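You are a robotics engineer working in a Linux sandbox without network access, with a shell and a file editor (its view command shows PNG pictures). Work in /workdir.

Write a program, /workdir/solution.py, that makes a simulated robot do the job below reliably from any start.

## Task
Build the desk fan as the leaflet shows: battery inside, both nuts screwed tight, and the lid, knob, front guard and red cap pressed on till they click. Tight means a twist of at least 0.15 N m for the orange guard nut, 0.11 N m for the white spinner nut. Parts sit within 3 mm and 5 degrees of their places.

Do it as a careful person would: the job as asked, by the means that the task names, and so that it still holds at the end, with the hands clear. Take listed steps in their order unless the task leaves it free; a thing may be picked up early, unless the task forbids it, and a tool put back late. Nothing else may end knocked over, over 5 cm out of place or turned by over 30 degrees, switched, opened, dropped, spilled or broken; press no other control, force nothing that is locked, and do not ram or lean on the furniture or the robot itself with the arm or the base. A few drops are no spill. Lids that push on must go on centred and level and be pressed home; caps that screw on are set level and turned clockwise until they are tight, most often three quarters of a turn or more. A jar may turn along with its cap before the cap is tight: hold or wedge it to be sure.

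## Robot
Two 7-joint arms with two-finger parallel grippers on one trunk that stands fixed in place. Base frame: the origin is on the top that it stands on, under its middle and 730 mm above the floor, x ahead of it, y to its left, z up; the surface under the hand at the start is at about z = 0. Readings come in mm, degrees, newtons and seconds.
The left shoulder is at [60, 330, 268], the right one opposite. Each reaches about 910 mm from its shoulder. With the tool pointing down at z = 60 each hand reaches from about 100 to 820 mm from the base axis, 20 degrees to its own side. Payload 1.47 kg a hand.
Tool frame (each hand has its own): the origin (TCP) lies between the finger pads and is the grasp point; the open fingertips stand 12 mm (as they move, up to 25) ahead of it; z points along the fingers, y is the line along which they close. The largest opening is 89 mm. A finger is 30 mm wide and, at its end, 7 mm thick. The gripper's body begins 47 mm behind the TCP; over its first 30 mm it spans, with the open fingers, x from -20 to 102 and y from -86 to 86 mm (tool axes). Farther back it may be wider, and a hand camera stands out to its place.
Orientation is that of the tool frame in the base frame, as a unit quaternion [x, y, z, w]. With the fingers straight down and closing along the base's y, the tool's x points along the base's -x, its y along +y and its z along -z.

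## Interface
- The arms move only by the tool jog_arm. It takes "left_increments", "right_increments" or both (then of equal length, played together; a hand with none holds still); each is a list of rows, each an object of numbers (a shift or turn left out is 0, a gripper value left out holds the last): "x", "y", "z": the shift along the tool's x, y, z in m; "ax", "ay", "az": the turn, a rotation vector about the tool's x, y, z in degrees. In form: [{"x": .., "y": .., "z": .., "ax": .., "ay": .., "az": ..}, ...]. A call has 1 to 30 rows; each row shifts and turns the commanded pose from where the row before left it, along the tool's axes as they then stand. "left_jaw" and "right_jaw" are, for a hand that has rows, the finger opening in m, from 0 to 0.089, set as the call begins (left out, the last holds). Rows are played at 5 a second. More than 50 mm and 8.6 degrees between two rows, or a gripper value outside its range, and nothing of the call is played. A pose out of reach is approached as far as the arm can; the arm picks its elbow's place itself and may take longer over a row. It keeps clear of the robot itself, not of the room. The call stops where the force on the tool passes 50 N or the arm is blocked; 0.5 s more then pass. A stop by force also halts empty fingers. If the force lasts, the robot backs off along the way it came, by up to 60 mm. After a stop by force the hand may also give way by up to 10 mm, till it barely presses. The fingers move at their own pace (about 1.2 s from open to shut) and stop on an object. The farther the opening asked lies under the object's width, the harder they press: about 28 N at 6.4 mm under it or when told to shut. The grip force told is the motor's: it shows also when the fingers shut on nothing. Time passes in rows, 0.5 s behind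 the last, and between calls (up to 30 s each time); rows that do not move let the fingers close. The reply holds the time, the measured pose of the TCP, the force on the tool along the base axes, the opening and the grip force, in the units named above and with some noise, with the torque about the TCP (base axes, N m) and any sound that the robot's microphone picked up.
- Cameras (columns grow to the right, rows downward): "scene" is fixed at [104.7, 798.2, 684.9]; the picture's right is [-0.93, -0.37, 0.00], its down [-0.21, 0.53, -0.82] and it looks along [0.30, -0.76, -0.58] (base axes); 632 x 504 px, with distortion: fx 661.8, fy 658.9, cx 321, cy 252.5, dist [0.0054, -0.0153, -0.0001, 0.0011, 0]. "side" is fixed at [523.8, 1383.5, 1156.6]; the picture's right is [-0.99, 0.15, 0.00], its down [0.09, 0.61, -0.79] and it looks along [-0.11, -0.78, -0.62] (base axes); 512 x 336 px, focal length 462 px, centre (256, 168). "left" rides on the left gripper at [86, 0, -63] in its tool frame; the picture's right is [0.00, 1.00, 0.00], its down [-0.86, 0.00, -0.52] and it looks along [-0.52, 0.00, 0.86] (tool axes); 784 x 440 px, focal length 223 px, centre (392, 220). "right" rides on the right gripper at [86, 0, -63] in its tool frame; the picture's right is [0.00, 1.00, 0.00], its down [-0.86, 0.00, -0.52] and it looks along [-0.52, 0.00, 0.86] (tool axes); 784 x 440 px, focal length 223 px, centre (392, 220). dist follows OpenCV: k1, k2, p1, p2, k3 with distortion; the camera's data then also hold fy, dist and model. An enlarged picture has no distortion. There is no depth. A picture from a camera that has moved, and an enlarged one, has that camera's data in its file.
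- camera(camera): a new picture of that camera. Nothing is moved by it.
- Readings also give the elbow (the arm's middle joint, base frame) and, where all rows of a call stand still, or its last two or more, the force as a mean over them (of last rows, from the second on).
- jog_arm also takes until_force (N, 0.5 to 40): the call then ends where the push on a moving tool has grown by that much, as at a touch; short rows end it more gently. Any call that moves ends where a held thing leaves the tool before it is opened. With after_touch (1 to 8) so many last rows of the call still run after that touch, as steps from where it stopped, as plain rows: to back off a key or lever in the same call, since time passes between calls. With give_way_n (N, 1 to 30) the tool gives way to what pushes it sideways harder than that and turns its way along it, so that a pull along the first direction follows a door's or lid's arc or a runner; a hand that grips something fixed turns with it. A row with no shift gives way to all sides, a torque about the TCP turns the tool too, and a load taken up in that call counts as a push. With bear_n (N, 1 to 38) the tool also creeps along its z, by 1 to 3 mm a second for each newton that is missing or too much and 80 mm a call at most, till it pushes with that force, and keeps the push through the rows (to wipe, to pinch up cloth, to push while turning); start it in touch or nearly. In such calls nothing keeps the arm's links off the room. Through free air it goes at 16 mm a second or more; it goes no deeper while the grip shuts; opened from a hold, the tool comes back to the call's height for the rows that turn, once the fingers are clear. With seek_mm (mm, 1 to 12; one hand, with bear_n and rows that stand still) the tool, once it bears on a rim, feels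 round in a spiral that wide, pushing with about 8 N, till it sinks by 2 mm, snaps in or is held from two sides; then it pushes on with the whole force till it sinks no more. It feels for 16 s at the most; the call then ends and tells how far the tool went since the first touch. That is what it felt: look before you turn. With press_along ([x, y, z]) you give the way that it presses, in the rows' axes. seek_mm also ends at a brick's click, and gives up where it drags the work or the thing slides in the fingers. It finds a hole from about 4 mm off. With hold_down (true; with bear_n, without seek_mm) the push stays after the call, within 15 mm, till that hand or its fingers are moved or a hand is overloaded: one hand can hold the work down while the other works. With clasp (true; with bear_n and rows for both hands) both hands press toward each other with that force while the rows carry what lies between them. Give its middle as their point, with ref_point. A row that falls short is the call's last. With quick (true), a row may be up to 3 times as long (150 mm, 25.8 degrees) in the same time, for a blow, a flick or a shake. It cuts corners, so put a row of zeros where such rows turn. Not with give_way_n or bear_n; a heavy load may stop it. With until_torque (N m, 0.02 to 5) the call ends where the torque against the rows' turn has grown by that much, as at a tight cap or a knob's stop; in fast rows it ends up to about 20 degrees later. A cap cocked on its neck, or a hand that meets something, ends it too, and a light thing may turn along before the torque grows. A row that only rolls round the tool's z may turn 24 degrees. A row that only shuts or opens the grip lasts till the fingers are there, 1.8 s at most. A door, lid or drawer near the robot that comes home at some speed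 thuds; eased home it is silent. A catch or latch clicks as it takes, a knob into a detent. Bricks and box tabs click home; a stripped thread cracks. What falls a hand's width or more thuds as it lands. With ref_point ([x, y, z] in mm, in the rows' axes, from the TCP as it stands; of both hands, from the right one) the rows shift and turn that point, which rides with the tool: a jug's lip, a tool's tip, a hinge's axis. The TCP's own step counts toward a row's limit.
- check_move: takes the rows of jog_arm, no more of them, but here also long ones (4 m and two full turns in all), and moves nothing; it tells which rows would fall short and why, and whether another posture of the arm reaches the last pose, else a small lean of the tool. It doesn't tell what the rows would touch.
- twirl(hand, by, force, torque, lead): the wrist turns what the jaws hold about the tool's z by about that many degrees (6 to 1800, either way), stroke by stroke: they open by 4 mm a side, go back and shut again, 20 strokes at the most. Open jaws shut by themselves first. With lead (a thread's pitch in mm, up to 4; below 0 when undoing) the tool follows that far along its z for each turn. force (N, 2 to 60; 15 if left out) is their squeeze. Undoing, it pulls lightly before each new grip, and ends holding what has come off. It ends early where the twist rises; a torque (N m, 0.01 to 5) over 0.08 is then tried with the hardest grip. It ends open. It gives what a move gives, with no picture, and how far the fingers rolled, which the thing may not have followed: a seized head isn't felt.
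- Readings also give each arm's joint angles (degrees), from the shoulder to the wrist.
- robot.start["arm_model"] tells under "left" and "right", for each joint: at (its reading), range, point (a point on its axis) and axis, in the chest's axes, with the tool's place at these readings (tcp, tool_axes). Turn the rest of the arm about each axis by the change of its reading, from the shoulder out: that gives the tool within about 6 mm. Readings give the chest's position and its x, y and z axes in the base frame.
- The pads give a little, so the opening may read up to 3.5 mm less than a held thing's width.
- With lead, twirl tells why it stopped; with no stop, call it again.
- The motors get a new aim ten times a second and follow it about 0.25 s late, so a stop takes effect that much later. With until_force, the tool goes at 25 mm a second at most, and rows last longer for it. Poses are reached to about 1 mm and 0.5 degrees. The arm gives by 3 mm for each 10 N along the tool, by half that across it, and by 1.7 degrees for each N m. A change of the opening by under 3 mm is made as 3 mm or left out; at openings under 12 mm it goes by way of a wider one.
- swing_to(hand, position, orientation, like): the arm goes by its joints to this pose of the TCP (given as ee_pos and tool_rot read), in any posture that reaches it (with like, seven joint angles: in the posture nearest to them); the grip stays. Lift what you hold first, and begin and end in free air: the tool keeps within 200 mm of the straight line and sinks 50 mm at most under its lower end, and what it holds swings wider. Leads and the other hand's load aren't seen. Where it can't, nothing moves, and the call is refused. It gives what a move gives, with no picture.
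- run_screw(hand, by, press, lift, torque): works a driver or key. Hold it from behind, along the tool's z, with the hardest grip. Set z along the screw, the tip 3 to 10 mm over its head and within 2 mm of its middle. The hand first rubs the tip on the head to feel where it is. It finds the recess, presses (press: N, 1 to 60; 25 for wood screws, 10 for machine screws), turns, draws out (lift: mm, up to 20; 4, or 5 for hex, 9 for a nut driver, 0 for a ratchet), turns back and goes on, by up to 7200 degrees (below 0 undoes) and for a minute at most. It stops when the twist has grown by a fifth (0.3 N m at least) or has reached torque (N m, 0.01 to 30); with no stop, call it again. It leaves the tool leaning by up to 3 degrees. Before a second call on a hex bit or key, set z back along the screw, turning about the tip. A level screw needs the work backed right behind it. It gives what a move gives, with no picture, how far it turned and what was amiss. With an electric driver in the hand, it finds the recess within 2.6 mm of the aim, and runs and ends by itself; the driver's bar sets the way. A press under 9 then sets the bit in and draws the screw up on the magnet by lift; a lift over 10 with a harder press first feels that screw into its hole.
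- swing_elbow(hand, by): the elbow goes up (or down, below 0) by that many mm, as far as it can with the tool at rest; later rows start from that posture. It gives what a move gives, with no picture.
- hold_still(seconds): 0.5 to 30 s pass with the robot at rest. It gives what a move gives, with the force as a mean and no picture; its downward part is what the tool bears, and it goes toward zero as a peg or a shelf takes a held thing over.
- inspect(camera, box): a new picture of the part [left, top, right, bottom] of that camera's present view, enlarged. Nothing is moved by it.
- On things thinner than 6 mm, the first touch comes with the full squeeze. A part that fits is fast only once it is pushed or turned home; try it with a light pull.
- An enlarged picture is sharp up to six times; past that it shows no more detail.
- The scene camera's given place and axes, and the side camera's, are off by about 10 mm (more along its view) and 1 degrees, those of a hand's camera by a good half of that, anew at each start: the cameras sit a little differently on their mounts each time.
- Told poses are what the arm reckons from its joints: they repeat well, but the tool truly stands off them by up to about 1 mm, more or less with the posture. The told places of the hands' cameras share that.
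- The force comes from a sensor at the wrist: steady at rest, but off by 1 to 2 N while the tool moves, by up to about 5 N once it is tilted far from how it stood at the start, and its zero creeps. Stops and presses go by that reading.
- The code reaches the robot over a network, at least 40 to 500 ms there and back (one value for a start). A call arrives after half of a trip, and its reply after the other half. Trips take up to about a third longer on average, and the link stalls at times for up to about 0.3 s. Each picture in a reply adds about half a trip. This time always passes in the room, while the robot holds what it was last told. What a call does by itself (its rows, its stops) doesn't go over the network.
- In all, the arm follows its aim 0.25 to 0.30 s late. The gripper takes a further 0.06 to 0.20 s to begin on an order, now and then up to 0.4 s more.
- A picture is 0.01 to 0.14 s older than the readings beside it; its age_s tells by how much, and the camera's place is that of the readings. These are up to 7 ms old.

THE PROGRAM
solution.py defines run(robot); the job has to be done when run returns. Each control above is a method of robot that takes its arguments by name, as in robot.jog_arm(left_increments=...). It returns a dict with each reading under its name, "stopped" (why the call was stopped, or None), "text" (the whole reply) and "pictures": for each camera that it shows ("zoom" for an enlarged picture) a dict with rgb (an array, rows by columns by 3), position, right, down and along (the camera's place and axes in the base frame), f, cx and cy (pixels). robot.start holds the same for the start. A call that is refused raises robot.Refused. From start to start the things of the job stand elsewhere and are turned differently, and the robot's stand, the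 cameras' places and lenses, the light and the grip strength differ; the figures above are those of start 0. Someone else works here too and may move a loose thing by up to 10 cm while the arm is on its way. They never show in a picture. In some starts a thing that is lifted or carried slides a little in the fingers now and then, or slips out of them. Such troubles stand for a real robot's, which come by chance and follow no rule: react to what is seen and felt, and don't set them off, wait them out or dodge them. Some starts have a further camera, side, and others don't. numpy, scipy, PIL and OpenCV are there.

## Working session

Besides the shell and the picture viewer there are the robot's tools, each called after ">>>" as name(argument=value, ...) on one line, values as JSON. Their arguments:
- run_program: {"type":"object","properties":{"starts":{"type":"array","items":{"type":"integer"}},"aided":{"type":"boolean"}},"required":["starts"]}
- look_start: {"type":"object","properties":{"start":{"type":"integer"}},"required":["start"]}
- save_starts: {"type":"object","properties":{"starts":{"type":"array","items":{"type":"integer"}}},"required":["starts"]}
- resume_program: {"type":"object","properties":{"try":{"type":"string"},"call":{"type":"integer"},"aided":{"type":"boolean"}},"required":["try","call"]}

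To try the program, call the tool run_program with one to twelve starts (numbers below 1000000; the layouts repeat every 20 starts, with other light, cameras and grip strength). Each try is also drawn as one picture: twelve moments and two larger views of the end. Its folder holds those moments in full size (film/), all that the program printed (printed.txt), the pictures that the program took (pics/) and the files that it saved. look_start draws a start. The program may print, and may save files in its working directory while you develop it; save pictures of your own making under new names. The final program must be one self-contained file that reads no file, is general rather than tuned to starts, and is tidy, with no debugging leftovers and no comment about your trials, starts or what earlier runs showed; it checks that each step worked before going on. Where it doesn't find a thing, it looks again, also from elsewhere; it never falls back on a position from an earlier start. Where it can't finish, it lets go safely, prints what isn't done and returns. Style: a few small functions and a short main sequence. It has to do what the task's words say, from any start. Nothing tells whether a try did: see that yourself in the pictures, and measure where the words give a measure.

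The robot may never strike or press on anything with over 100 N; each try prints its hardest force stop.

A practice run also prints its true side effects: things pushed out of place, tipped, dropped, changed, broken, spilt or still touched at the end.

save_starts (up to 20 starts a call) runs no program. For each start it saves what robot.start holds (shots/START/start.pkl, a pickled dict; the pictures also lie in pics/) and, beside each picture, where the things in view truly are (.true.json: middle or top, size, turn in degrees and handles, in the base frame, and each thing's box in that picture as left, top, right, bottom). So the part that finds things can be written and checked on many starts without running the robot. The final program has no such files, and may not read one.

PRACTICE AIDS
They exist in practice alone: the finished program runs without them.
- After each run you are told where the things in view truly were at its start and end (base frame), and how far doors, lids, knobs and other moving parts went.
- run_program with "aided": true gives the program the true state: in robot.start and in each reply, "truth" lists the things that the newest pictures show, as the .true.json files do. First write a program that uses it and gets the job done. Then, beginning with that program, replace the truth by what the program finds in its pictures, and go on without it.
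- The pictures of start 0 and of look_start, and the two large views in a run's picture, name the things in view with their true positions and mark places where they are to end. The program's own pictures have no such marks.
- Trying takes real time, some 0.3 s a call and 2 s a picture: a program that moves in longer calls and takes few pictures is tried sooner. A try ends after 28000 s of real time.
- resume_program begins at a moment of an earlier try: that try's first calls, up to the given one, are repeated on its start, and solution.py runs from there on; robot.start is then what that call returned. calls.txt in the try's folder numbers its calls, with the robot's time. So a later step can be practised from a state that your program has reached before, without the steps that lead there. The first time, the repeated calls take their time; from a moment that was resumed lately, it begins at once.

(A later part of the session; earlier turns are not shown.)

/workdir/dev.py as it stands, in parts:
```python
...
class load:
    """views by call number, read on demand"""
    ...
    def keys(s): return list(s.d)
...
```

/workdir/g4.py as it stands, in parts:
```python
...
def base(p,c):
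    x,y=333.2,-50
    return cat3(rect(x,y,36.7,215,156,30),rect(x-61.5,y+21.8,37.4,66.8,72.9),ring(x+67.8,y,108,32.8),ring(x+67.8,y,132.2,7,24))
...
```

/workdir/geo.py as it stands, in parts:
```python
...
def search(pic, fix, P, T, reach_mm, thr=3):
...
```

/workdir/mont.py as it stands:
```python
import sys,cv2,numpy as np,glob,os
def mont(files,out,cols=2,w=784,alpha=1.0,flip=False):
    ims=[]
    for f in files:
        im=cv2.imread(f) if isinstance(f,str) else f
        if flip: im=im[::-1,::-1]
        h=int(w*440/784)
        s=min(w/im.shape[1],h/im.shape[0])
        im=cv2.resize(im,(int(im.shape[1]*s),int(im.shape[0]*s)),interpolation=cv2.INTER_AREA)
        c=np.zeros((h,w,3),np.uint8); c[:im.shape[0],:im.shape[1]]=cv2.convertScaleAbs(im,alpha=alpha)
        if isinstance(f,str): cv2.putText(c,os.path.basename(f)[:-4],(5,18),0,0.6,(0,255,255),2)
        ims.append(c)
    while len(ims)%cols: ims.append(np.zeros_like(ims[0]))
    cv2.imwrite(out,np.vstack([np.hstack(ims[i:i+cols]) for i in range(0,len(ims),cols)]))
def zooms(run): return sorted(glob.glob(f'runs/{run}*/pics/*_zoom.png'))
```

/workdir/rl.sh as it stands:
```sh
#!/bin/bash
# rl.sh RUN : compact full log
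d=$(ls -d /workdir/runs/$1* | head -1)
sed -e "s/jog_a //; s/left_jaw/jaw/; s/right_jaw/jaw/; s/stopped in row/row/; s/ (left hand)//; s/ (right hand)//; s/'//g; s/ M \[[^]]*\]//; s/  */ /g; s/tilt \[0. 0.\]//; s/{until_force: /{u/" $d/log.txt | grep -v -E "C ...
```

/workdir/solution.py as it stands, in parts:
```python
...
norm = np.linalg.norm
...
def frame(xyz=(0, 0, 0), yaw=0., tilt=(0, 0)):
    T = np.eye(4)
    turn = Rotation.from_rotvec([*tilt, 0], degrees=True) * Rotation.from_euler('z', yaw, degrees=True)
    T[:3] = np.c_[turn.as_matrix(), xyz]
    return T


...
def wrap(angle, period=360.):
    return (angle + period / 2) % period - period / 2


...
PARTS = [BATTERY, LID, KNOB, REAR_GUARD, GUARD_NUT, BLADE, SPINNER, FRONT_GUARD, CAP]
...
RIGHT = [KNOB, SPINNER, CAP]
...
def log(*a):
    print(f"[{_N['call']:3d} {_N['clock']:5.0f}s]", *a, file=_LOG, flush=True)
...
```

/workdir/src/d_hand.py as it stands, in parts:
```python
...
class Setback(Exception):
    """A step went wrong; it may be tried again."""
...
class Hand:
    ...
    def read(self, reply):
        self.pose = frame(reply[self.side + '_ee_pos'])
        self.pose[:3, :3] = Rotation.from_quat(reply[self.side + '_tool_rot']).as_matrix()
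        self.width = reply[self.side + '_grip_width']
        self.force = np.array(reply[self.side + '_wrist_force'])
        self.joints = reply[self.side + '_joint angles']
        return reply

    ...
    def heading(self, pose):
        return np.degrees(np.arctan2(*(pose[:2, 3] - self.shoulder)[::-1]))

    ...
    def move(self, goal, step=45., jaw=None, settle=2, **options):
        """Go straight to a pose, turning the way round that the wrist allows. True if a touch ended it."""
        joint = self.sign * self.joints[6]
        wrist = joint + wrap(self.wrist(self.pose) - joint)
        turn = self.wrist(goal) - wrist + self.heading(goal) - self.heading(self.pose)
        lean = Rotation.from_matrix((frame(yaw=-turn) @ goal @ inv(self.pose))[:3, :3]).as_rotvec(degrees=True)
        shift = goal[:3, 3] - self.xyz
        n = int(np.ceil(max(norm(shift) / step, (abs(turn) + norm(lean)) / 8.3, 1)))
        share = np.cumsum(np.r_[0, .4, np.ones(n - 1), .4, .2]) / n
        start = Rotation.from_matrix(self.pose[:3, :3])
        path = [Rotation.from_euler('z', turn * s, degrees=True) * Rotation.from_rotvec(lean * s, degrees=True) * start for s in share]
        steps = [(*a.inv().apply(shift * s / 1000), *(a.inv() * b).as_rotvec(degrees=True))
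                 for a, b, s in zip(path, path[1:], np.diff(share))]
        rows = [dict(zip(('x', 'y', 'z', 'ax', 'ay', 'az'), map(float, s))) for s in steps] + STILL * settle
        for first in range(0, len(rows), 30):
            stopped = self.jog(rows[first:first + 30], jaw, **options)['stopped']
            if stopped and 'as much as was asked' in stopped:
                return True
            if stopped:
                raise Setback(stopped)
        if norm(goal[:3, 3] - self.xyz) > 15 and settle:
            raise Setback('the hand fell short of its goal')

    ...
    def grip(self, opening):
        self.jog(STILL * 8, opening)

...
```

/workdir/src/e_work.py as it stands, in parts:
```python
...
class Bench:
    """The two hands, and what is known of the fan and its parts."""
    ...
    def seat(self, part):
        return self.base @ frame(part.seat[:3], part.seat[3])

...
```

>>> resume_program(try="024_start22", call=447, aided=true)

```text
start 22: the program ran to its end; ended at 1037 s after 151 calls; force stops 0; side effects: none; picture: runs/029_start22/film.png
truly, at the start (base frame, mm): desk fan base middle [332.0, -52.0, 85.0], turned -90.0 degrees; green battery pack middle [437.0, 84.0, 14.0], turned 0.0 degrees; white rear guard middle [416.0, 231.0, 24.0], turned -90.0 degrees; blue fan blade middle [288.0, 109.0, 15.0], turned -120.0 degrees; grey battery lid middle [273.0, -204.0, 14.0], turned -90.0 degrees; yellow speed knob middle [263.0, -292.0, 13.0], turned -90.0 degrees; orange guard nut middle [373.0, -186.0, 11.0], turned -90.0 degrees; white spinner nut middle [448.0, -186.0, 15.0], turned -90.0 degrees; blue rimmed front guard middle [415.0, -333.0, 33.0], turned -90.0 degrees; red centre cap middle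 [263.0, -362.0, 13.0], turned -90.0 degrees; black parts tray middle [362.0, -51.0, 4.0], turned -90.0 degrees; fan leaflet middle [635.0, 275.0, 133.0], turned -89.0 degrees
truly, at the end (base frame, mm): desk fan base middle [332.0, -52.0, 85.0], turned -90.0 degrees; green battery pack middle [383.0, 65.0, 14.0], turned 0.0 degrees; white rear guard middle [416.0, 231.0, 24.0], turned -90.0 degrees; blue fan blade middle [284.0, 121.0, 15.0], turned -139.0 degrees; grey battery lid middle [264.0, -201.0, 14.0], turned -90.0 degrees; yellow speed knob middle [305.0, -561.0, 9.0], turned -92.0 degrees; orange guard nut middle [373.0, -186.0, 11.0], turned -90.0 degrees; white spinner nut middle [404.0, -561.0, 11.0], turned -81.0 degrees; blue rimmed front guard middle [415.0, -333.0, 33.0], turned -90.0 degrees; red centre cap middle [262.0, -512.0, 9.0], turned 173.0 degrees; fan leaflet middle [635.0, 275.0, 133.0], turned -89.0 degrees
knob [([305.0, -561.0, 9.0], 0)]
spinner nut [([404.0, -561.0, 11.0], 0)]
red cap [([262.0, -512.0, 9.0], 0)]
```

```bash
cd /workdir; ./rl.sh 029 | grep -v posture | awk '/===== spinner/{p=1} p' | grep -v -E " (fit|FOUND) (front|lid|guard)" | head -75
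```

```text
[132 850s] ===== spinner nut
[132 850s] SETBACK no click
[133 852s] r {jaw: 0.0412} -> [303.1, -560.9, 269.9] y-173.6 t0.3 j [-29, 136, -44] el [-30, -295, 550] w 41.2 0.1 F [-0.8, -0.6, -0.4] 
[134 853s] swing r {hand: right, by: 250} -> [303.1, -560.9, 269.9] y-173.6 t0.3 j [-29, 136, -44] el [-30, -295, 550] w 41.2 0.1 F [-0.7, -0.6, -0.4] [right hand out of 
[135 853s] fit spinner nut [ 333.29 -148.53 5.11] yaw 0.0  q 1.00 moved [-1. 4.28 0. ] T [334.0, -153.0, 15.0] -40.0 180
[136 853s] fit spinner nut 2 [ 333.95 -153.81 5.4 ] yaw 0.0  q 0.97 moved [-0.01 -0.01 0. ] T [334.0, -153.0, 15.0] -40.0 180
[136 853s] FOUND spinner nut 2 [ 333.95 -153.81 5.4 ] yaw 0.0 
[136 853s] grasp [ 334.85 -157.15 34.6 ] yaw -75.0 tilt [7.73 2.07] room 1.7
[137 861s] r {jaw: 0.04} -> [344.4, -188.4, 268.0] y-75.4 t8.2 j [-32, 140, -89] el [-49, -355, 544] w 41.2 0.1 F [-0.3, -0.9, -0.3] 
[138 863s] r {jaw: 0.04} -> [336.7, -163.4, 79.8] y-74.8 t7.9 j [-13, 159, -92] el [42, -328, 565] w 41.2 0.1 F [-0.5, -0.8, -0.2] 
[139 863s] fit spinner nut 2 [ 334.13 -152.59 5.4 ] yaw 0.0  q 0.98 moved [0.18 1.22 0. ] T [334.0, -153.0, 15.0] -40.0 180
[140 866s] r {u6} -> [335.6, -159.3, 59.3] y-74.8 t8.3 j [-9, 159, -93] el [64, -320, 565] w 41.2 0.1 F [-0.5, -0.9, -0.2] 
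[141 869s] r {u4.5} -> [334.7, -156.1, 34.0] y-74.9 t7.9 j [-3, 160, -94] el [91, -308, 563] w 41.2 0.1 F [-0.4, -1.1, -0.3] 
[142 869s] fit spinner nut 2 [ 333.7 -152.11 5.4 ] yaw 0.0  q 0.83 moved [-0.43 0.48 0. ] T [334.0, -153.0, 15.0] -40.0 180
[143 873s] r {jaw: 0.017} -> [334.8, -156.1, 34.0] y-75.1 t8.0 j [-3, 160, -94] el [91, -308, 563] w 25.6 21.6 F [-0.5, -1.0, 0.1] 
[144 876s] r {u4.5} -> [336.4, -160.1, 63.6] y-75.1 t8.0 j [-10, 160, -92] el [59, -322, 566] w 25.6 21.4 F [-0.6, -1.0, -0.4] 
[145 876s] held spinner nut 2 [ 335.59 -156.45 34.75] yaw -0.0  q 0.99 moved [ 0.93 -0.28 -0.36] T [336.0, -158.0, 44.0] -41.0 180
[146 878s] r -> [342.4, -187.1, 268.7] y-75.1 t7.8 j [-33, 140, -89] el [-53, -357, 542] w 25.6 21.7 F [-0.8, -0.7, -0.4] 
[147 883s] r -> [387.5, -531.7, 267.4] y121.1 t7.8 j [-24, 135, 26] el [16, -272, 557] w 25.6 21.1 F [-0.8, -0.7, -0.5] 
[148 886s] r -> [401.7, -557.9, 53.8] y121.1 t7.9 j [5, 147, 37] el [121, -377, 556] w 25.6 21.7 F [-0.5, -0.7, -0.3] 
[149 888s] r {u4.5} -> [403.1, -558.0, 29.9] y121.1 t7.9 j [10, 147, 41] el [137, -393, 548] w 25.6 21.5 F [-0.4, -0.7, -0.1] row 11: TOUCH 
[150 891s] r {jaw: 0.034} -> [402.6, -557.2, 30.1] y121.1 t7.9 j [9, 147, 41] el [137, -393, 549] w 33.6 0.1 F [-0.4, -1.1, -0.6] 
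[151 892s] r -> [400.7, -554.2, 54.8] y121.2 t7.9 j [4, 148, 37] el [119, -374, 556] w 33.6 0.1 F [-0.6, -0.8, -0.3] 
[152 894s] r {jaw: 0.04} -> [399.3, -552.3, 74.4] y121.2 t7.9 j [0, 148, 34] el [106, -360, 561] w 39.6 0.0 F [-0.2, -1.0, -0.7] 
[153 897s] r -> [410.2, -570.3, 43.2] y121.2 t29.9 j [29, 110, 17] el [191, -466, 498] w 39.6 0.2 F [-0.7, -1.1, -0.3] 
[154 899s] r {u4.5} -> [409.0, -570.7, 31.4] y121.2 t29.9 j [31, 110, 17] el [194, -470, 494] w 39.6 0.2 F [-0.8, -0.7, -0.3] 
[155 902s] r {jaw: 0.017} -> [409.0, -570.7, 31.5] y121.2 t29.9 j [31, 110, 17] el [194, -470, 494] w 25.6 21.4 F [-0.6, -1.0, 0.0] 
[156 903s] r -> [410.2, -570.1, 45.4] y121.2 t29.9 j [29, 110, 17] el [191, -465, 499] w 25.6 21.2 F [-0.3, -0.8, -0.6] 
[157 907s] r -> [393.6, -543.5, 39.7] y121.3 t59.8 j [9, 159, 170] el [154, -357, 549] w 25.6 21.5 F [-0.7, -1.2, -0.8] 
[158 909s] r {u4.5} -> [394.1, -543.1, 25.0] y121.1 t60.3 j [13, 158, 173] el [174, -361, 541] w 25.6 21.4 F [-0.8, -1.0, -0.4] row 8: TOUCH 
[159 912s] r {jaw: 0.04} -> [394.1, -543.2, 25.0] y121.1 t60.3 j [13, 158, 173] el [175, -361, 541] w 39.6 0.1 F [-1.1, -1.1, -0.5] 
[160 916s] r -> [410.1, -573.0, 43.5] y121.0 t29.9 j [30, 109, 19] el [184, -475, 497] w 39.6 0.1 F [-0.7, -0.9, -0.3] 
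[161 918s] r {u4.5} -> [411.5, -573.0, 30.8] y120.8 t30.0 j [32, 109, 19] el [190, -479, 491] w 39.6 0.0 F [-0.2, -0.8, -0.3] 
[162 921s] r {jaw: 0.017} -> [411.5, -573.1, 30.7] y121.0 t30.5 j [32, 108, 19] el [191, -480, 489] w 25.6 21.3 F [-0.8, -0.6, -0.2] 
[163 923s] r -> [411.1, -572.6, 46.1] y121.3 t30.0 j [30, 109, 19] el [186, -473, 497] w 25.6 21.5 F [-0.3, -0.8, -0.6] 
[164 927s] r -> [394.9, -544.7, 39.6] y120.8 t60.4 j [10, 159, 171] el [156, -361, 548] w 25.6 21.2 F [-0.6, -0.7, -0.8] 
[165 929s] r {u4.5} -> [394.6, -545.5, 25.3] y121.1 t60.1 j [13, 158, 172] el [173, -367, 541] w 25.6 21.7 F [-1.2, -0.5, 0.2] row 8: TOUCH 
[166 931s] r {jaw: 0.04} -> [394.6, -545.5, 25.3] y121.1 t60.1 j [13, 158, 172] el [173, -367, 541] w 40.4 0.0 F [-0.9, -0.9, -0.2] 
[167 935s] r -> [403.9, -560.9, 84.5] y121.3 t0.3 j [3, 139, 24] el [119, -368, 557] w 40.4 0.1 F [-0.7, -1.0, -0.2] 
[168 936s] swing r {hand: right, by: 250} -> [403.9, -560.9, 84.6] y121.3 t0.3 j [3, 139, 24] el [119, -368, 557] w 40.4 0.0 F [-0.5, -0.9, -0.1] [right hand out of reach
[168 936s] RIGHTED spinner nut 2
[169 936s] fit spinner nut [ 404.08 -561.53 0. ] yaw -163.8  q 1.00 moved [ 0.19 -0.75 0. ] T [404.0, -561.0, 11.0] -81.0 0
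[170 936s] fit spinner nut [ 403.98 -561.32 -0.34] yaw -163.8  q 0.97 moved [-0. 0.03 0. ] T [404.0, -561.0, 11.0] -81.0 0
[170 936s] FOUND spinner nut 0 [ 403.98 -561.32 -0.34] yaw -163.8 
[171 940s] r -> [403.6, -561.1, 270.2] y121.2 t0.1 j [-12, 123, 26] el [50, -329, 566] w 40.4 0.0 F [-0.9, -0.7, -0.1] 
[172 942s] r -> [403.6, -561.1, 269.8] y121.2 t0.3 j [-12, 123, 26] el [50, -329, 566] w 40.4 0.1 F [-0.9, -0.7, -0.2] 
[173 942s] ===== red cap
[173 942s] SETBACK no click
[174 945s] r {jaw: 0.046} -> [404.0, -562.1, 269.8] y121.2 t0.3 j [-12, 122, 25] el [51, -329, 566] w 46.4 0.0 F [-0.7, -0.9, -0.1] 
[175 946s] swing r {hand: right, by: 250} -> [404.0, -562.1, 269.8] y121.2 t0.3 j [-12, 122, 25] el [51, -329, 566] w 46.4 0.1 F [-0.8, -0.7, -0.1] [right hand out of rea
[176 946s] fit red cap [ 175.61 -456.33 -0.1 ] yaw 0.0  q 0.93 moved [ 2.94 -1.88 0. ] T [172.0, -454.0, 9.0] -90.0 180
[177 946s] fit red cap 2 [ 172.14 -454.38 0.2 ] yaw 0.0  q 0.95 moved [-0.02 -0.02 0. ] T [172.0, -454.0, 9.0] -90.0 180
[177 946s] FOUND red cap 2 [ 172.14 -454.38 0.2 ] yaw 0.0 
[177 946s] grasp [ 170.53 -460.4 29.85] yaw 75.0 tilt [14.49 -3.88] room 38.9
[178 952s] r {jaw: 0.052} -> [154.5, -520.2, 263.9] y74.6 t14.7 j [-46, 146, 45] el [-66, -208, 508] w 52.4 0.0 F [-0.7, -0.9, -0.4] 
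[179 954s] r {jaw: 0.052} -> [167.2, -471.3, 73.6] y75.4 t15.1 j [-39, 176, 44] el [-50, -231, 526] w 52.4 0.0 F [-0.8, -0.9, -0.2] 
[180 954s] fit red cap 2 [ 171.9 -454.48 0.2 ] yaw 0.0  q 0.86 moved [-0.24 -0.1 0. ] T [172.0, -454.0, 9.0] -90.0 180
[181 957s] r {u6} -> [169.0, -466.5, 51.0] y74.9 t15.1 j [-34, 178, 43] el [-38, -251, 538] w 52.4 0.1 F [-1.1, -1.1, 0.1] 
[182 959s] r {u6} -> [168.4, -465.6, 51.2] y74.9 t15.1 j [-34, 178, 43] el [-38, -250, 537] w 52.4 0.1 F [-0.4, -0.9, -0.1] 
[183 960s] r {u6} -> [169.1, -466.6, 51.1] y74.9 t15.1 j [-34, 178, 43] el [-38, -251, 538] w 52.4 0.1 F [-0.8, -1.0, -0.2] 
[184 962s] r {u6} -> [168.4, -465.4, 51.2] y75.3 t14.7 j [-35, 179, 43] el [-40, -248, 536] w 52.4 0.1 F [-0.8, -1.1, -0.2] 
[185 964s] r {u6} -> [168.8, -466.3, 50.9] y74.8 t14.8 j [-34, 178, 44] el [-37, -251, 538] w 52.4 0.1 F [-0.8, -1.0, -0.4] 
[186 966s] r {u4.5} -> [170.3, -460.3, 30.0] y74.9 t15.1 j [-28, 180, 42] el [-22, -276, 549] w 52.4 0.1 F [-0.7, -1.1, -0.5] 
[187 966s] fit red cap 2 [ 172.02 -454.18 0.2 ] yaw 0.0  q 0.86 moved [0.12 0.31 0. ] T [172.0, -454.0, 9.0] -90.0 180
[188 970s] r {jaw: 0.029} -> [170.3, -460.4, 30.1] y74.9 t15.1 j [-28, 180, 42] el [-22, -276, 549] w 37.6 21.6 F [-0.9, -1.0, -0.3] 
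[189 973s] r {u4.5} -> [168.4, -468.5, 59.6] y74.9 t15.1 j [-36, 177, 44] el [-43, -243, 533] w 37.6 21.5 F [-0.6, -0.7, -0.3] 
[190 973s] held red cap 2 [ 170.2 -461.77 29.17] yaw 0.0  q 0.86 moved [ 0.2 -0.05 0. ] T [170.0, -462.0, 39.0] -90.0 180
[191 975s] r -> [153.4, -520.9, 262.3] y74.9 t15.1 j [-45, 146, 44] el [-63, -207, 510] w 37.6 21.5 F [-0.7, -0.9, -0.3] 
[192 979s] r -> [325.8, -502.6, 263.2] y-171.9 t14.9 j [-21, 130, -29] el [0, -327, 560] w 37.6 21.6 F [-0.6, -0.6, -0.1] 
[193 981s] r -> [270.8, -510.9, 55.7] y-171.6 t15.0 j [-9, 158, -28] el [59, -347, 565] w 37.6 21.5 F [-0.5, -1.1, 0.0] 
[194 984s] r {u4.5} -> [270.4, -509.2, 29.8] y-171.6 t15.0 j [-4, 158, -27] el [86, -355, 564] w 37.6 21.7 F [-0.8, -0.7, 0.6] row 12: TOUCH 
[195 987s] r {jaw: 0.046} -> [270.4, -509.2, 29.8] y-171.6 t15.0 j [-4, 158, -27] el [86, -355, 564] w 46.4 0.1 F [-0.6, -0.9, 0.2] 
[196 988s] r -> [276.9, -508.7, 53.8] y-171.4 t15.0 j [-8, 157, -28] el [65, -348, 565] w 46.4 0.0 F [-0.7, -0.7, -0.3] 
[197 990s] r {jaw: 0.052} -> [282.5, -507.5, 73.5] y-171.4 t15.0 j [-11, 155, -28] el [50, -343, 565] w 52.4 0.0 F [-0.7, -1.1, -0.2] 
[198 992s] r -> [267.9, -510.5, 42.4] y-171.7 t30.1 j [4, 148, -22] el [126, -360, 557] w 52.4 0.1 F [-0.7, -1.0, -0.2] 
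```

```bash
cd /workdir; ./rl.sh 029 | grep -E " t(59|60)\.| t(29|30)\.[0-9] j|RIGHTED" | cut -c1-130; grep swing runs/029_start22/log.txt | head -2 | cut -c150-400
```

```text
[119 824s] r -> [320.2, -558.3, 42.4] y-173.5 t29.8 j [16, 134, -30] el [186, -356, 536] w 40.8 0.0 F [-0.1, -0.9, -0.5] 
[120 826s] r {u4.5} -> [318.9, -560.0, 31.5] y-173.5 t30.2 j [19, 134, -30] el [196, -357, 531] w 40.8 0.3 F [-0.3, -1.0, 0.1] 
[121 829s] r {jaw: 0.018} -> [318.9, -560.0, 31.5] y-173.5 t30.2 j [19, 134, -30] el [196, -357, 531] w 26.8 23.2 F [-0.3, -0.9, -
[122 831s] r -> [320.1, -559.4, 45.5] y-173.5 t29.7 j [16, 134, -30] el [184, -357, 537] w 26.8 23.0 F [-0.3, -0.8, -0.7] 
[123 834s] r -> [286.6, -563.0, 39.3] y-173.5 t59.8 j [-54, 165, -139] el [-161, -443, 432] w 26.8 22.8 F [-0.6, -0.8, -0.8] 
[124 837s] r {u4.5} -> [286.9, -563.7, 25.6] y-173.3 t59.9 j [-56, 164, -141] el [-166, -455, 417] w 26.8 23.7 F [-0.7, -0.9, 0.2]
[125 839s] r {jaw: 0.041} -> [286.9, -563.7, 25.5] y-173.3 t59.9 j [-56, 164, -141] el [-166, -455, 417] w 41.2 0.1 F [-0.7, -1.0,
[127 843s] RIGHTED knob 1
[153 897s] r -> [410.2, -570.3, 43.2] y121.2 t29.9 j [29, 110, 17] el [191, -466, 498] w 39.6 0.2 F [-0.7, -1.1, -0.3] 
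[154 899s] r {u4.5} -> [409.0, -570.7, 31.4] y121.2 t29.9 j [31, 110, 17] el [194, -470, 494] w 39.6 0.2 F [-0.8, -0.7, -0.3] 
[155 902s] r {jaw: 0.017} -> [409.0, -570.7, 31.5] y121.2 t29.9 j [31, 110, 17] el [194, -470, 494] w 25.6 21.4 F [-0.6, -1.0, 0.0
[156 903s] r -> [410.2, -570.1, 45.4] y121.2 t29.9 j [29, 110, 17] el [191, -465, 499] w 25.6 21.2 F [-0.3, -0.8, -0.6] 
[157 907s] r -> [393.6, -543.5, 39.7] y121.3 t59.8 j [9, 159, 170] el [154, -357, 549] w 25.6 21.5 F [-0.7, -1.2, -0.8] 
[158 909s] r {u4.5} -> [394.1, -543.1, 25.0] y121.1 t60.3 j [13, 158, 173] el [174, -361, 541] w 25.6 21.4 F [-0.8, -1.0, -0.4] ro
[159 912s] r {jaw: 0.04} -> [394.1, -543.2, 25.0] y121.1 t60.3 j [13, 158, 173] el [175, -361, 541] w 39.6 0.1 F [-1.1, -1.1, -0.5
[160 916s] r -> [410.1, -573.0, 43.5] y121.0 t29.9 j [30, 109, 19] el [184, -475, 497] w 39.6 0.1 F [-0.7, -0.9, -0.3] 
[161 918s] r {u4.5} -> [411.5, -573.0, 30.8] y120.8 t30.0 j [32, 109, 19] el [190, -479, 491] w 39.6 0.0 F [-0.2, -0.8, -0.3] 
[162 921s] r {jaw: 0.017} -> [411.5, -573.1, 30.7] y121.0 t30.5 j [32, 108, 19] el [191, -480, 489] w 25.6 21.3 F [-0.8, -0.6, -0.
[163 923s] r -> [411.1, -572.6, 46.1] y121.3 t30.0 j [30, 109, 19] el [186, -473, 497] w 25.6 21.5 F [-0.3, -0.8, -0.6] 
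[164 927s] r -> [394.9, -544.7, 39.6] y120.8 t60.4 j [10, 159, 171] el [156, -361, 548] w 25.6 21.2 F [-0.6, -0.7, -0.8] 
[165 929s] r {u4.5} -> [394.6, -545.5, 25.3] y121.1 t60.1 j [13, 158, 172] el [173, -367, 541] w 25.6 21.7 F [-1.2, -0.5, 0.2] row
[166 931s] r {jaw: 0.04} -> [394.6, -545.5, 25.3] y121.1 t60.1 j [13, 158, 172] el [173, -367, 541] w 40.4 0.0 F [-0.9, -0.9, -0.2
[168 936s] RIGHTED spinner nut 2
[198 992s] r -> [267.9, -510.5, 42.4] y-171.7 t30.1 j [4, 148, -22] el [126, -360, 557] w 52.4 0.1 F [-0.7, -1.0, -0.2] 
[199 994s] r {u4.5} -> [268.5, -511.2, 30.1] y-171.8 t30.0 j [6, 148, -21] el [137, -363, 554] w 52.4 0.1 F [-0.8, -0.8, -0.2] 
[200 997s] r {jaw: 0.029} -> [268.6, -511.2, 30.2] y-171.8 t30.0 j [6, 148, -21] el [137, -363, 554] w 37.6 21.8 F [-0.9, -0.8, 0.
[201 999s] r -> [268.9, -510.6, 46.0] y-171.8 t30.0 j [3, 148, -21] el [123, -359, 558] w 37.6 22.2 F [-0.9, -1.1, -0.3] 
[202 1002s] r -> [242.0, -514.0, 38.3] y-171.8 t59.7 j [-54, 175, -117] el [-194, -347, 422] w 37.6 22.0 F [-1.0, -0.7, -0.6] 
[203 1005s] r {u4.5} -> [242.7, -514.3, 25.2] y-171.5 t59.9 j [-56, 174, -119] el [-198, -363, 412] w 37.6 22.0 F [-1.1, -1.0, 0.6
[204 1007s] r {jaw: 0.052} -> [243.3, -514.9, 25.1] y-171.5 t59.9 j [-56, 174, -119] el [-198, -364, 412] w 52.4 0.0 F [-1.0, -0.8
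[205 1011s] r -> [278.2, -509.3, 42.5] y-172.0 t29.8 j [5, 146, -21] el [132, -362, 555] w 52.4 0.1 F [-1.1, -0.7, -0.4] 
[206 1013s] r {u4.5} -> [278.4, -509.7, 29.8] y-171.6 t29.8 j [8, 146, -21] el [143, -365, 552] w 52.4 0.1 F [-0.8, -0.9, 0.0] 
[207 1016s] r {jaw: 0.029} -> [278.5, -509.7, 29.9] y-171.6 t29.8 j [8, 146, -21] el [143, -365, 552] w 37.6 21.9 F [-0.7, -1.0, -
[208 1018s] r -> [278.6, -509.1, 45.9] y-171.6 t30.2 j [5, 146, -21] el [130, -361, 556] w 37.6 21.7 F [-0.8, -0.9, -0.4] 
[209 1021s] r -> [252.4, -513.0, 38.3] y-171.8 t59.9 j [-55, 175, -119] el [-194, -362, 419] w 37.6 21.3 F [-1.2, -0.7, -0.6] 
[210 1024s] r {u4.5} -> [252.5, -512.7, 25.3] y-171.7 t60.0 j [-56, 174, -121] el [-197, -377, 411] w 37.6 21.3 F [-1.1, -1.0, 0.4
[211 1026s] r {jaw: 0.052} -> [252.5, -512.7, 25.3] y-171.6 t60.2 j [-56, 174, -121] el [-197, -377, 411] w 52.0 0.1 F [-0.9, -0.7
[213 1030s] RIGHTED red cap 2
 -0.8] M [0.18, -0.09, 0.01]  ['right hand out of reach, approached as far as the arm can: row 1']
, -0.8] M [0.11, -0.12, 0.0]  ['right hand out of reach, approached as far as the arm can: row 1']
```

```bash
cd /workdir; python3 - <<'E'
s=open('/workdir/src/d_hand.py').read()
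a='''        joint = self.sign * self.joints[6]
        wrist = joint + wrap(self.wrist(self.pose) - joint)
'''
b='''        wrist, joint = self.wrist(self.pose), self.sign * self.joints[6]
        if abs(wrist) > 100:
            wrist = joint + wrap(wrist - joint)
'''
assert a in s
open('/workdir/src/d_hand.py','w').write(s.replace(a,b))
E
cat > src/y_inject.py <<'E'

# ---- practice only: let each part fall once, somewhere on its way
import random
_INJ = {'done': set(), 'plan': None, 'rnd': None}
_set_on, _move = Bench.set_on, Hand.move
def _set_on2(b, part):
    rnd = _INJ['rnd'] = _INJ['rnd'] or random.Random(int(abs(b.base[0, 3]) * 1000) + SEED)
    if part.name not in _INJ['done'] and part in INJECT:
        _INJ['done'].add(part.name)
        _INJ['plan'] = [rnd.choice([0, 1, 1, 1, 1, 2, 2]), rnd.random(), part]
    try: _set_on(b, part)
    finally: _INJ['plan'] = None
def _move2(h, goal, *a, **k):
    plan = _INJ['plan']
    if not plan or norm(goal[:3, 3] - h.xyz) < 12: return _move(h, goal, *a, **k)
    plan[0] -= 1
    if plan[0] >= 0: return _move(h, goal, *a, **k)
    _INJ['plan'] = None
    s, part = plan[1], plan[2]
    turn = h.wrist(goal) - h.wrist(h.pose) + h.heading(goal) - h.heading(h.pose)
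    def at(s):
        T = frame(yaw=turn * s) @ h0; T[:3, 3] = h0[:3, 3] * (1 - s) + goal[:3, 3] * s; return T
    h0 = h.pose.copy(); d = norm(goal[:3, 3] - h.xyz)
    _move(h, at(s), settle=0)
    log('INJECT', part.name, h.xyz, 'rel. seat', (h.pose - _INJ['bench'].seat(part))[:3, 3])
    with suppress(Setback): _move(h, at(min(s + 70 / d, 1)), jaw=part.width + 9)
    h.grip(part.width + 9); h.width = 0
    raise Setback('injected drop')
def _set_on3(b, part): _INJ['bench'] = b; _set_on2(b, part)
Bench.set_on, Hand.move = _set_on3, _move2
INJECT, SEED = PARTS, 0
E
./build.sh e_work.py; cat src/y_inject.py >> solution.py; python3 -m py_compile solution.py
cat > sm.sh <<'E'
#!/bin/bash
# sm.sh RUN : clicks, nuts, setbacks of each try
for d in /workdir/runs/$1_*; do
echo "== $(basename $d): clicks $(grep -c 'heard:.*snap' $d/log.txt) tight $(grep -c 'twirl.*torque asked' $d/log.txt) thuds $(grep -c 'thud' $d/log.txt) $(cat $d/printed.txt | head -3)"
awk '/=====/{p=1} p' $d/log.txt | grep -E "SETBACK|REFUSED|crack|RIGHT|INJECT|FOUND" | grep -v "injected drop" | sed -e 's/SETBACK //; s/; the comm.*//; s/tilt \[0. 0.\]//; s/ yaw [-0-9.]*//; s/  */ /g; s/ [0-9]*s\]/]/; s/\[[^]]*\] rel. seat//; s/\(\.[0-9]\)[0-9]/\1/g' | cut -c1-130
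done
E
```

```text
989 ../solution.py
```

>>> run_program(starts=[20,21,23,24], aided=true)

```text
start 20: the program ran to its end; ended at 372 s after 203 calls; force stops 0; side effects: none; picture: runs/030_start20/film.png
truly, at the start (base frame, mm): desk fan base middle [334.0, -50.0, 85.0], turned -90.0 degrees; green battery pack middle [439.0, 85.0, 14.0], turned 0.0 degrees; white rear guard middle [418.0, 232.0, 24.0], turned -90.0 degrees; blue fan blade middle [290.0, 111.0, 15.0], turned -120.0 degrees; grey battery lid middle [274.0, -202.0, 14.0], turned -90.0 degrees; yellow speed knob middle [264.0, -290.0, 13.0], turned -90.0 degrees; orange guard nut middle [374.0, -185.0, 11.0], turned -90.0 degrees; white spinner nut middle [449.0, -185.0, 15.0], turned -90.0 degrees; blue rimmed front guard middle [416.0, -332.0, 33.0], turned -90.0 degrees; red centre cap middle [264.0, -360.0, 13.0], turned -90.0 degrees; black parts tray middle [364.0, -50.0, 4.0], turned -90.0 degrees; fan leaflet middle [632.0, 278.0, 133.0], turned -89.0 degrees
truly, at the end (base frame, mm): desk fan base middle [334.0, -50.0, 85.0], turned -90.0 degrees; green battery pack middle [392.0, 84.0, 23.0], turned -11.0 degrees; white rear guard middle [418.0, 232.0, 24.0], turned -90.0 degrees; blue fan blade middle [290.0, 111.0, 15.0], turned -120.0 degrees; grey battery lid middle [274.0, -202.0, 14.0], turned -90.0 degrees; yellow speed knob middle [264.0, -290.0, 13.0], turned -90.0 degrees; orange guard nut middle [374.0, -185.0, 11.0], turned -90.0 degrees; white spinner nut middle [449.0, -185.0, 15.0], turned -90.0 degrees; blue rimmed front guard middle [416.0, -332.0, 33.0], turned -90.0 degrees; red centre cap middle [264.0, -360.0, 13.0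], turned -90.0 degrees; fan leaflet middle [632.0, 278.0, 133.0], turned -89.0 degrees
Not done: battery, lid, knob, rear guard, guard nut, blade, spinner nut, front guard, red cap, because the battery could not be fitted.

start 21: the program ran to its end; ended at 576 s after 430 calls; force stops 1, the hardest at 50 N; side effects: none; picture: runs/030_start21/film.png
truly, at the start (base frame, mm): desk fan base middle [331.0, -102.0, 85.0], turned -90.0 degrees; green battery pack middle [437.0, 33.0, 14.0], turned 0.0 degrees; white rear guard middle [415.0, 180.0, 24.0], turned -90.0 degrees; blue fan blade middle [287.0, 58.0, 15.0], turned -120.0 degrees; grey battery lid middle [272.0, -254.0, 14.0], turned -90.0 degrees; yellow speed knob middle [262.0, -342.0, 13.0], turned -90.0 degrees; orange guard nut middle [372.0, -237.0, 11.0], turned -90.0 degrees; white spinner nut middle [447.0, -237.0, 15.0], turned -90.0 degrees; blue rimmed front guard middle [414.0, -384.0, 33.0], turned -90.0 degrees; red centre cap middle [262.0, -412.0, 13.0], turned -90.0 degrees; fan leaflet middle [628.0, 214.0, 133.0], turned -89.0 degrees; black parts tray middle [362.0, -102.0, 4.0], turned -90.0 degrees
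truly, at the end (base frame, mm): desk fan base middle [331.0, -102.0, 85.0], turned -90.0 degrees; green battery pack middle [270.0, -80.0, 23.0], turned -90.0 degrees; white rear guard middle [415.0, 180.0, 24.0], turned -90.0 degrees; blue fan blade middle [287.0, 58.0, 15.0], turned -120.0 degrees; grey battery lid middle [270.0, -80.0, 44.0], turned -91.0 degrees; yellow speed knob middle [262.0, -342.0, 13.0], turned -90.0 degrees; orange guard nut middle [372.0, -237.0, 11.0], turned -90.0 degrees; white spinner nut middle [447.0, -237.0, 15.0], turned -90.0 degrees; blue rimmed front guard middle [414.0, -384.0, 33.0], turned -90.0 degrees; red centre cap middle [262.0, -412.0, 13.0], turned -90.0 degrees; fan leaflet middle [628.0, 214.0, 133.0], turned -89.0 degrees; black parts tray middle [362.0, -102.0, 4.0], turned -90.0 degrees
Not done: lid, knob, rear guard, guard nut, blade, spinner nut, front guard, red cap, because the lid could not be fitted.

start 23: the program ran to its end; ended at 853 s after 382 calls; force stops 0; side effects: none; picture: runs/030_start23/film.png
truly, at the start (base frame, mm): desk fan base middle [337.0, -8.0, 85.0], turned -90.0 degrees; green battery pack middle [442.0, 128.0, 14.0], turned 0.0 degrees; white rear guard middle [421.0, 275.0, 24.0], turned -90.0 degrees; blue fan blade middle [293.0, 153.0, 15.0], turned -120.0 degrees; grey battery lid middle [278.0, -160.0, 14.0], turned -90.0 degrees; yellow speed knob middle [268.0, -248.0, 13.0], turned -90.0 degrees; orange guard nut middle [378.0, -143.0, 11.0], turned -90.0 degrees; white spinner nut middle [473.0, -139.0, 15.0], turned -60.0 degrees; blue rimmed front guard middle [420.0, -289.0, 33.0], turned -90.0 degrees; red centre cap middle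 [269.0, -318.0, 13.0], turned -90.0 degrees; black parts tray middle [368.0, -8.0, 4.0], turned -90.0 degrees; fan leaflet middle [631.0, 310.0, 133.0], turned -90.0 degrees
truly, at the end (base frame, mm): desk fan base middle [338.0, -7.0, 85.0], turned -90.0 degrees; green battery pack middle [276.0, 15.0, 23.0], turned -90.0 degrees; white rear guard middle [425.0, 84.0, 68.0], turned -120.0 degrees; blue fan blade middle [293.0, 153.0, 15.0], turned -120.0 degrees; grey battery lid middle [276.0, 15.0, 43.0], turned -90.0 degrees; yellow speed knob middle [276.0, -59.0, 47.0], turned 11.0 degrees; orange guard nut middle [378.0, -143.0, 11.0], turned -90.0 degrees; white spinner nut middle [473.0, -139.0, 15.0], turned -60.0 degrees; blue rimmed front guard middle [420.0, -289.0, 33.0], turned -90.0 degrees; red centre cap middle [269.0, -318.0, 13.0], turned -90.0 degrees; fan leaflet middle [631.0, 310.0, 133.0], turned -90.0 degrees
Not done: rear guard, guard nut, blade, spinner nut, front guard, red cap, because the rear guard was not found.

start 24: the program ran to its end; ended at 695 s after 383 calls; force stops 0; side effects: none; picture: runs/030_start24/film.png
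truly, at the start (base frame, mm): desk fan base middle [282.0, -2.0, 85.0], turned -90.0 degrees; green battery pack middle [438.0, 94.0, 14.0], turned 84.0 degrees; white rear guard middle [367.0, 280.0, 24.0], turned -90.0 degrees; blue fan blade middle [239.0, 158.0, 15.0], turned -120.0 degrees; grey battery lid middle [223.0, -154.0, 14.0], turned -90.0 degrees; yellow speed knob middle [213.0, -242.0, 13.0], turned -90.0 degrees; orange guard nut middle [323.0, -137.0, 11.0], turned -90.0 degrees; white spinner nut middle [398.0, -137.0, 15.0], turned -90.0 degrees; blue rimmed front guard middle [365.0, -284.0, 33.0], turned -90.0 degrees; red centre cap middle [213.0, -312.0, 13.0], turned -90.0 degrees; black parts tray middle [313.0, -2.0, 4.0], turned -90.0 degrees; fan leaflet middle [576.0, 365.0, 133.0], turned -90.0 degrees
truly, at the end (base frame, mm): desk fan base middle [283.0, -2.0, 85.0], turned -90.0 degrees; green battery pack middle [221.0, 20.0, 23.0], turned -90.0 degrees; white rear guard middle [406.0, 82.0, 66.0], turned -74.0 degrees; blue fan blade middle [239.0, 158.0, 15.0], turned -120.0 degrees; grey battery lid middle [221.0, 20.0, 43.0], turned -90.0 degrees; yellow speed knob middle [221.0, -54.0, 47.0], turned -178.0 degrees; orange guard nut middle [323.0, -137.0, 11.0], turned -90.0 degrees; white spinner nut middle [398.0, -137.0, 15.0], turned -90.0 degrees; blue rimmed front guard middle [365.0, -284.0, 33.0], turned -90.0 degrees; red centre cap middle [213.0, -312.0, 13.0], turned -90.0 degrees; fan leaflet middle [576.0, 365.0, 133.0], turned -90.0 degrees
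Not done: rear guard, guard nut, blade, spinner nut, front guard, red cap, because the rear guard was not found.
```

```bash
cd /workdir; ./sm.sh 030 | awk '!s[substr($0,7)]++' | cut -c1-120 | head -70; python3 - <<'E'
import glob,re
for d in sorted(glob.glob('/workdir/runs/02[0-5]_*')):
    if '024' in d: continue
    L=open(d+'/log.txt').read().split('\n'); cur=None; t0=None
    for i,l in enumerate(L):
        if '=====' in l: cur=l.split('===== ')[1]
        m=re.match(r'\[ *(\d+) +(\d+)s\] jog_a (.) (\{.*?\})? ?-> \[(.*?)\]',l)
        if m and 'jaw' in (m[4] or '') and re.search(r' w \S+ (1[5-9]|2\d|3\d)\.',l): t0=int(m[2]); c0=int(m[1])
        if m and ('left the tool' in l): print(d[-11:],cur,'call',m[1],f'(+{int(m[1])-c0})','t+',int(m[2])-t0,m[5], re.search(r'row \d+',l)[0])
        if 'SETBACK' in l and 'slipped' in l: print(d[-11:],cur,l)
E
```

```text
== 030_start20: clicks 0 tight 0 thuds 1 Not done: battery, lid, knob, rear guard, guard nut, blade, spinner nut, front 
[ 88] INJECT battery  [124.4 108.3 255. ]
[ 96] FOUND battery 0 [399.5 82.0 7.2] tilt [-35.8 -1.3]
[ 97] FOUND rear guard 0 [417.3 231.1 5.5] 
[ 98] FOUND blade 0 [296.0 120.3 4. ] 
[102] the battery has moved
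[112] FOUND battery 0 [399.4 82.2 7.1] tilt [-35.0 -1.4]
[113] FOUND rear guard 0 [417.0 231.1 5.5] 
[114] FOUND blade 0 [295.8 120.2 4. ] 
[128] FOUND battery 0 [398.9 81.7 8.1] tilt [-36.1 -1.2]
[129] FOUND rear guard 0 [417.2 231. 5.5] 
[130] FOUND blade 0 [295.9 120.1 4. ] 
[144] FOUND battery 0 [399.9 82.5 6.7] tilt [-35.4 -1.5]
[145] FOUND rear guard 0 [417.4 231.3 5.5] 
[146] FOUND blade 0 [296.1 120.4 4. ] 
[160] FOUND battery 0 [400.5 82.8 5.4] tilt [-34.8 -1.5]
[161] FOUND rear guard 0 [417.3 230.9 5.5] 
[162] FOUND blade 0 [296.0 120.2 4. ] 
[176] FOUND battery 0 [400.4 82.9 5.1] tilt [-34.9 -1.6 ]
[177] FOUND rear guard 0 [417.0 231.0 5.5] 
[178] FOUND blade 0 [295.8 120.1 4. ] 
[192] FOUND battery 0 [399.7 82.2 6.5] tilt [-34.8 -1.6]
[193] FOUND rear guard 0 [417.1 230.8 5.5] 
[194] FOUND blade 0 [295.8 119.9 4. ] 
== 030_start21: clicks 0 tight 0 thuds 2 Not done: lid, knob, rear guard, guard nut, blade, spinner nut, front guard, re
[ 85] INJECT battery  [ 31.1 29.6 255.5 ]
[ 96] FOUND battery 0 [307.9 -52.6 37.8] tilt [-1.2 -1.2]
[ 97] FOUND blade 0 [292.6 68.2 4. ] 
[134] the fingers met something beside the lid
[143] FOUND lid 0 [ 292.0 -278.2 4. ] 
[145] FOUND knob 0 [ 261.1 -342.7 5.7] 
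[146] FOUND guard nut 0 [ 371.3 -238.3 4. ] 
[147] FOUND front guard 0 [ 413.3 -385.7 4. ] 
[161] INJECT lid  [ -0.5 -0.2 138.5 ]
[209] FOUND lid 0 [ 259.0 -142.5 5.6] 
[212] the lid is not where it was expected
[227] FOUND lid 0 [561.2 35.5 13.2] tilt [0.1 2.4]
[230] stopped in row 13 (left hand): the force on the tool passed its limit at 50 N (the readings are from after the sto
[234] stopped in row 3 (left hand): the arm was blocked (hand on something outside)
[392] FOUND lid 0 [263.0 -61.4 29.2] tilt [-0.6 1.4]
[393] FOUND blade 0 [292.7 67.8 4. ] 
[406] FOUND lid 0 [265.2 -62.5 31.3] tilt [-2.9 5.6]
[407] FOUND blade 0 [294.2 66.5 4. ] 
[420] FOUND lid 0 [264.7 -62.4 29.9] tilt [-1.3 3.1 ]
[421] FOUND blade 0 [294.5 66.3 4. ] 
== 030_start23: clicks 2 tight 0 thuds 2 Not done: rear guard, guard nut, blade, spinner nut, front guard, red cap, beca
[ 88] INJECT battery  [114.5 100.0 255. ]
[ 96] FOUND battery 0 [390.8 119.2 4. ] 
[ 97] FOUND rear guard 0 [419.0 274.0 5.4] 
[ 98] FOUND blade 0 [298.0 162.7 4. ] 
[137] INJECT lid  [ -0.4 0.6 135.8 ]
[211] FOUND lid 0 [274.4 16.1 31.8] tilt [ 0.6 -0.8]
[212] FOUND blade 0 [299.6 162.9 4. ] 
[244] INJECT knob  [ 0.5 0.2 167.2 ]
[260] FOUND knob 2 [308.9 -50.5 37.8] tilt [ 0.9 -9.6]
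[296] RIGHTED knob 2
[298] FOUND knob 0 [ 330.5 -516.8 0.6] 
[363] INJECT rear guard  [ 36.7 133.3 160.2 ]
== 030_start24: clicks 2 tight 0 thuds 4 Not done: rear guard, guard nut, blade, spinner nut, front guard, red cap, beca
[ 95] the battery is not where it was expected
[105] FOUND battery 0 [386.5 116.0 4. ] 
[106] FOUND rear guard 0 [366.6 279.8 4. ] 
[107] FOUND blade 0 [244.6 167.9 4. ] 
[123] INJECT battery  [ 25.4 14.3 255.9 ]
[134] FOUND battery 0 [242.8 41.4 37.8] tilt [-0.9 -1.8]
[135] FOUND blade 0 [244.8 167.8 4. ] 
[172] stopped in row 7 (right hand): the held thing left the tool
[179] FOUND lid 0 [ 206.5 -166.5 5.5] tilt [-0.6 1.8]
[181] FOUND knob 0 [ 212.7 -241.2 5.0] 
[182] FOUND guard nut 0 [ 322.6 -136.6 4. ] 
/020_start1 red cap call 409 (+4) t+ 7 401.3, -104.1, 270.8 row 12
022_start20 blade call 266 (+3) t+ 4 296.8, 118.5, 269.7 row 7
022_start20 front guard call 357 (+3) t+ 4 415.0, -332.5, 270.0 row 6
022_start21 rear guard call 194 (+1) t+ 1 436.8, 261.0, 89.7 row 5
022_start22 front guard call 382 (+7) t+ 13 411.9, -356.8, 272.3 row 5
022_start24 rear guard call 177 (+1) t+ 1 324.9, 206.3, 89.7 row 5
025_start34 battery call 156 (+79) t+ 122 222.5, 22.2, 55.6 row 3
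025_start35 red cap call 470 (+4) t+ 8 357.6, 1.7, 268.7 row 9
025_start36 rear guard call 201 (+3) t+ 5 325.1, 210.1, 209.9 row 5
025_start37 front guard call 355 (+1) t+ 2 366.6, -281.2, 104.4 row 8
025_start37 front guard call 370 (+3) t+ 4 365.9, -282.0, 253.7 row 5
025_start41 rear guard call 207 (+1) t+ 2 437.7, 262.0, 90.6 row 10
025_start43 lid call 128 (+7) t+ 10 275.2, 15.3, 94.6 row 6
```

```bash
cd /workdir; python3 - <<'E'
exec(open('/workdir/dev.py').read())
ims=[]
for r,c0 in (('030_start23',363),('030_start24',350),('030_start20',88),('030_start21',161)):
    V=load(r); ks=[k for k in V.keys() if k>c0]
    wide=[k for k in ks if json.load(open(V.d[k][1][:-4]+'.json'))['f']<230]
    print(r,wide)
    for k in (wide[-6],wide[-3]) if r[-1] in '34' else wide[:2]: ims.append(V[k].pic['rgb'][:,:,::-1])
mont(ims,'v/m.png',2,w=784)
E
```

```text
030_start23 [370, 372, 374, 377, 379, 381]
030_start24 [372, 374, 376, 378, 380, 382]
030_start20 [95, 111, 127, 143, 159, 175, 191]
030_start21 [171, 206, 220, 241, 267, 290, 313, 351, 377]
```

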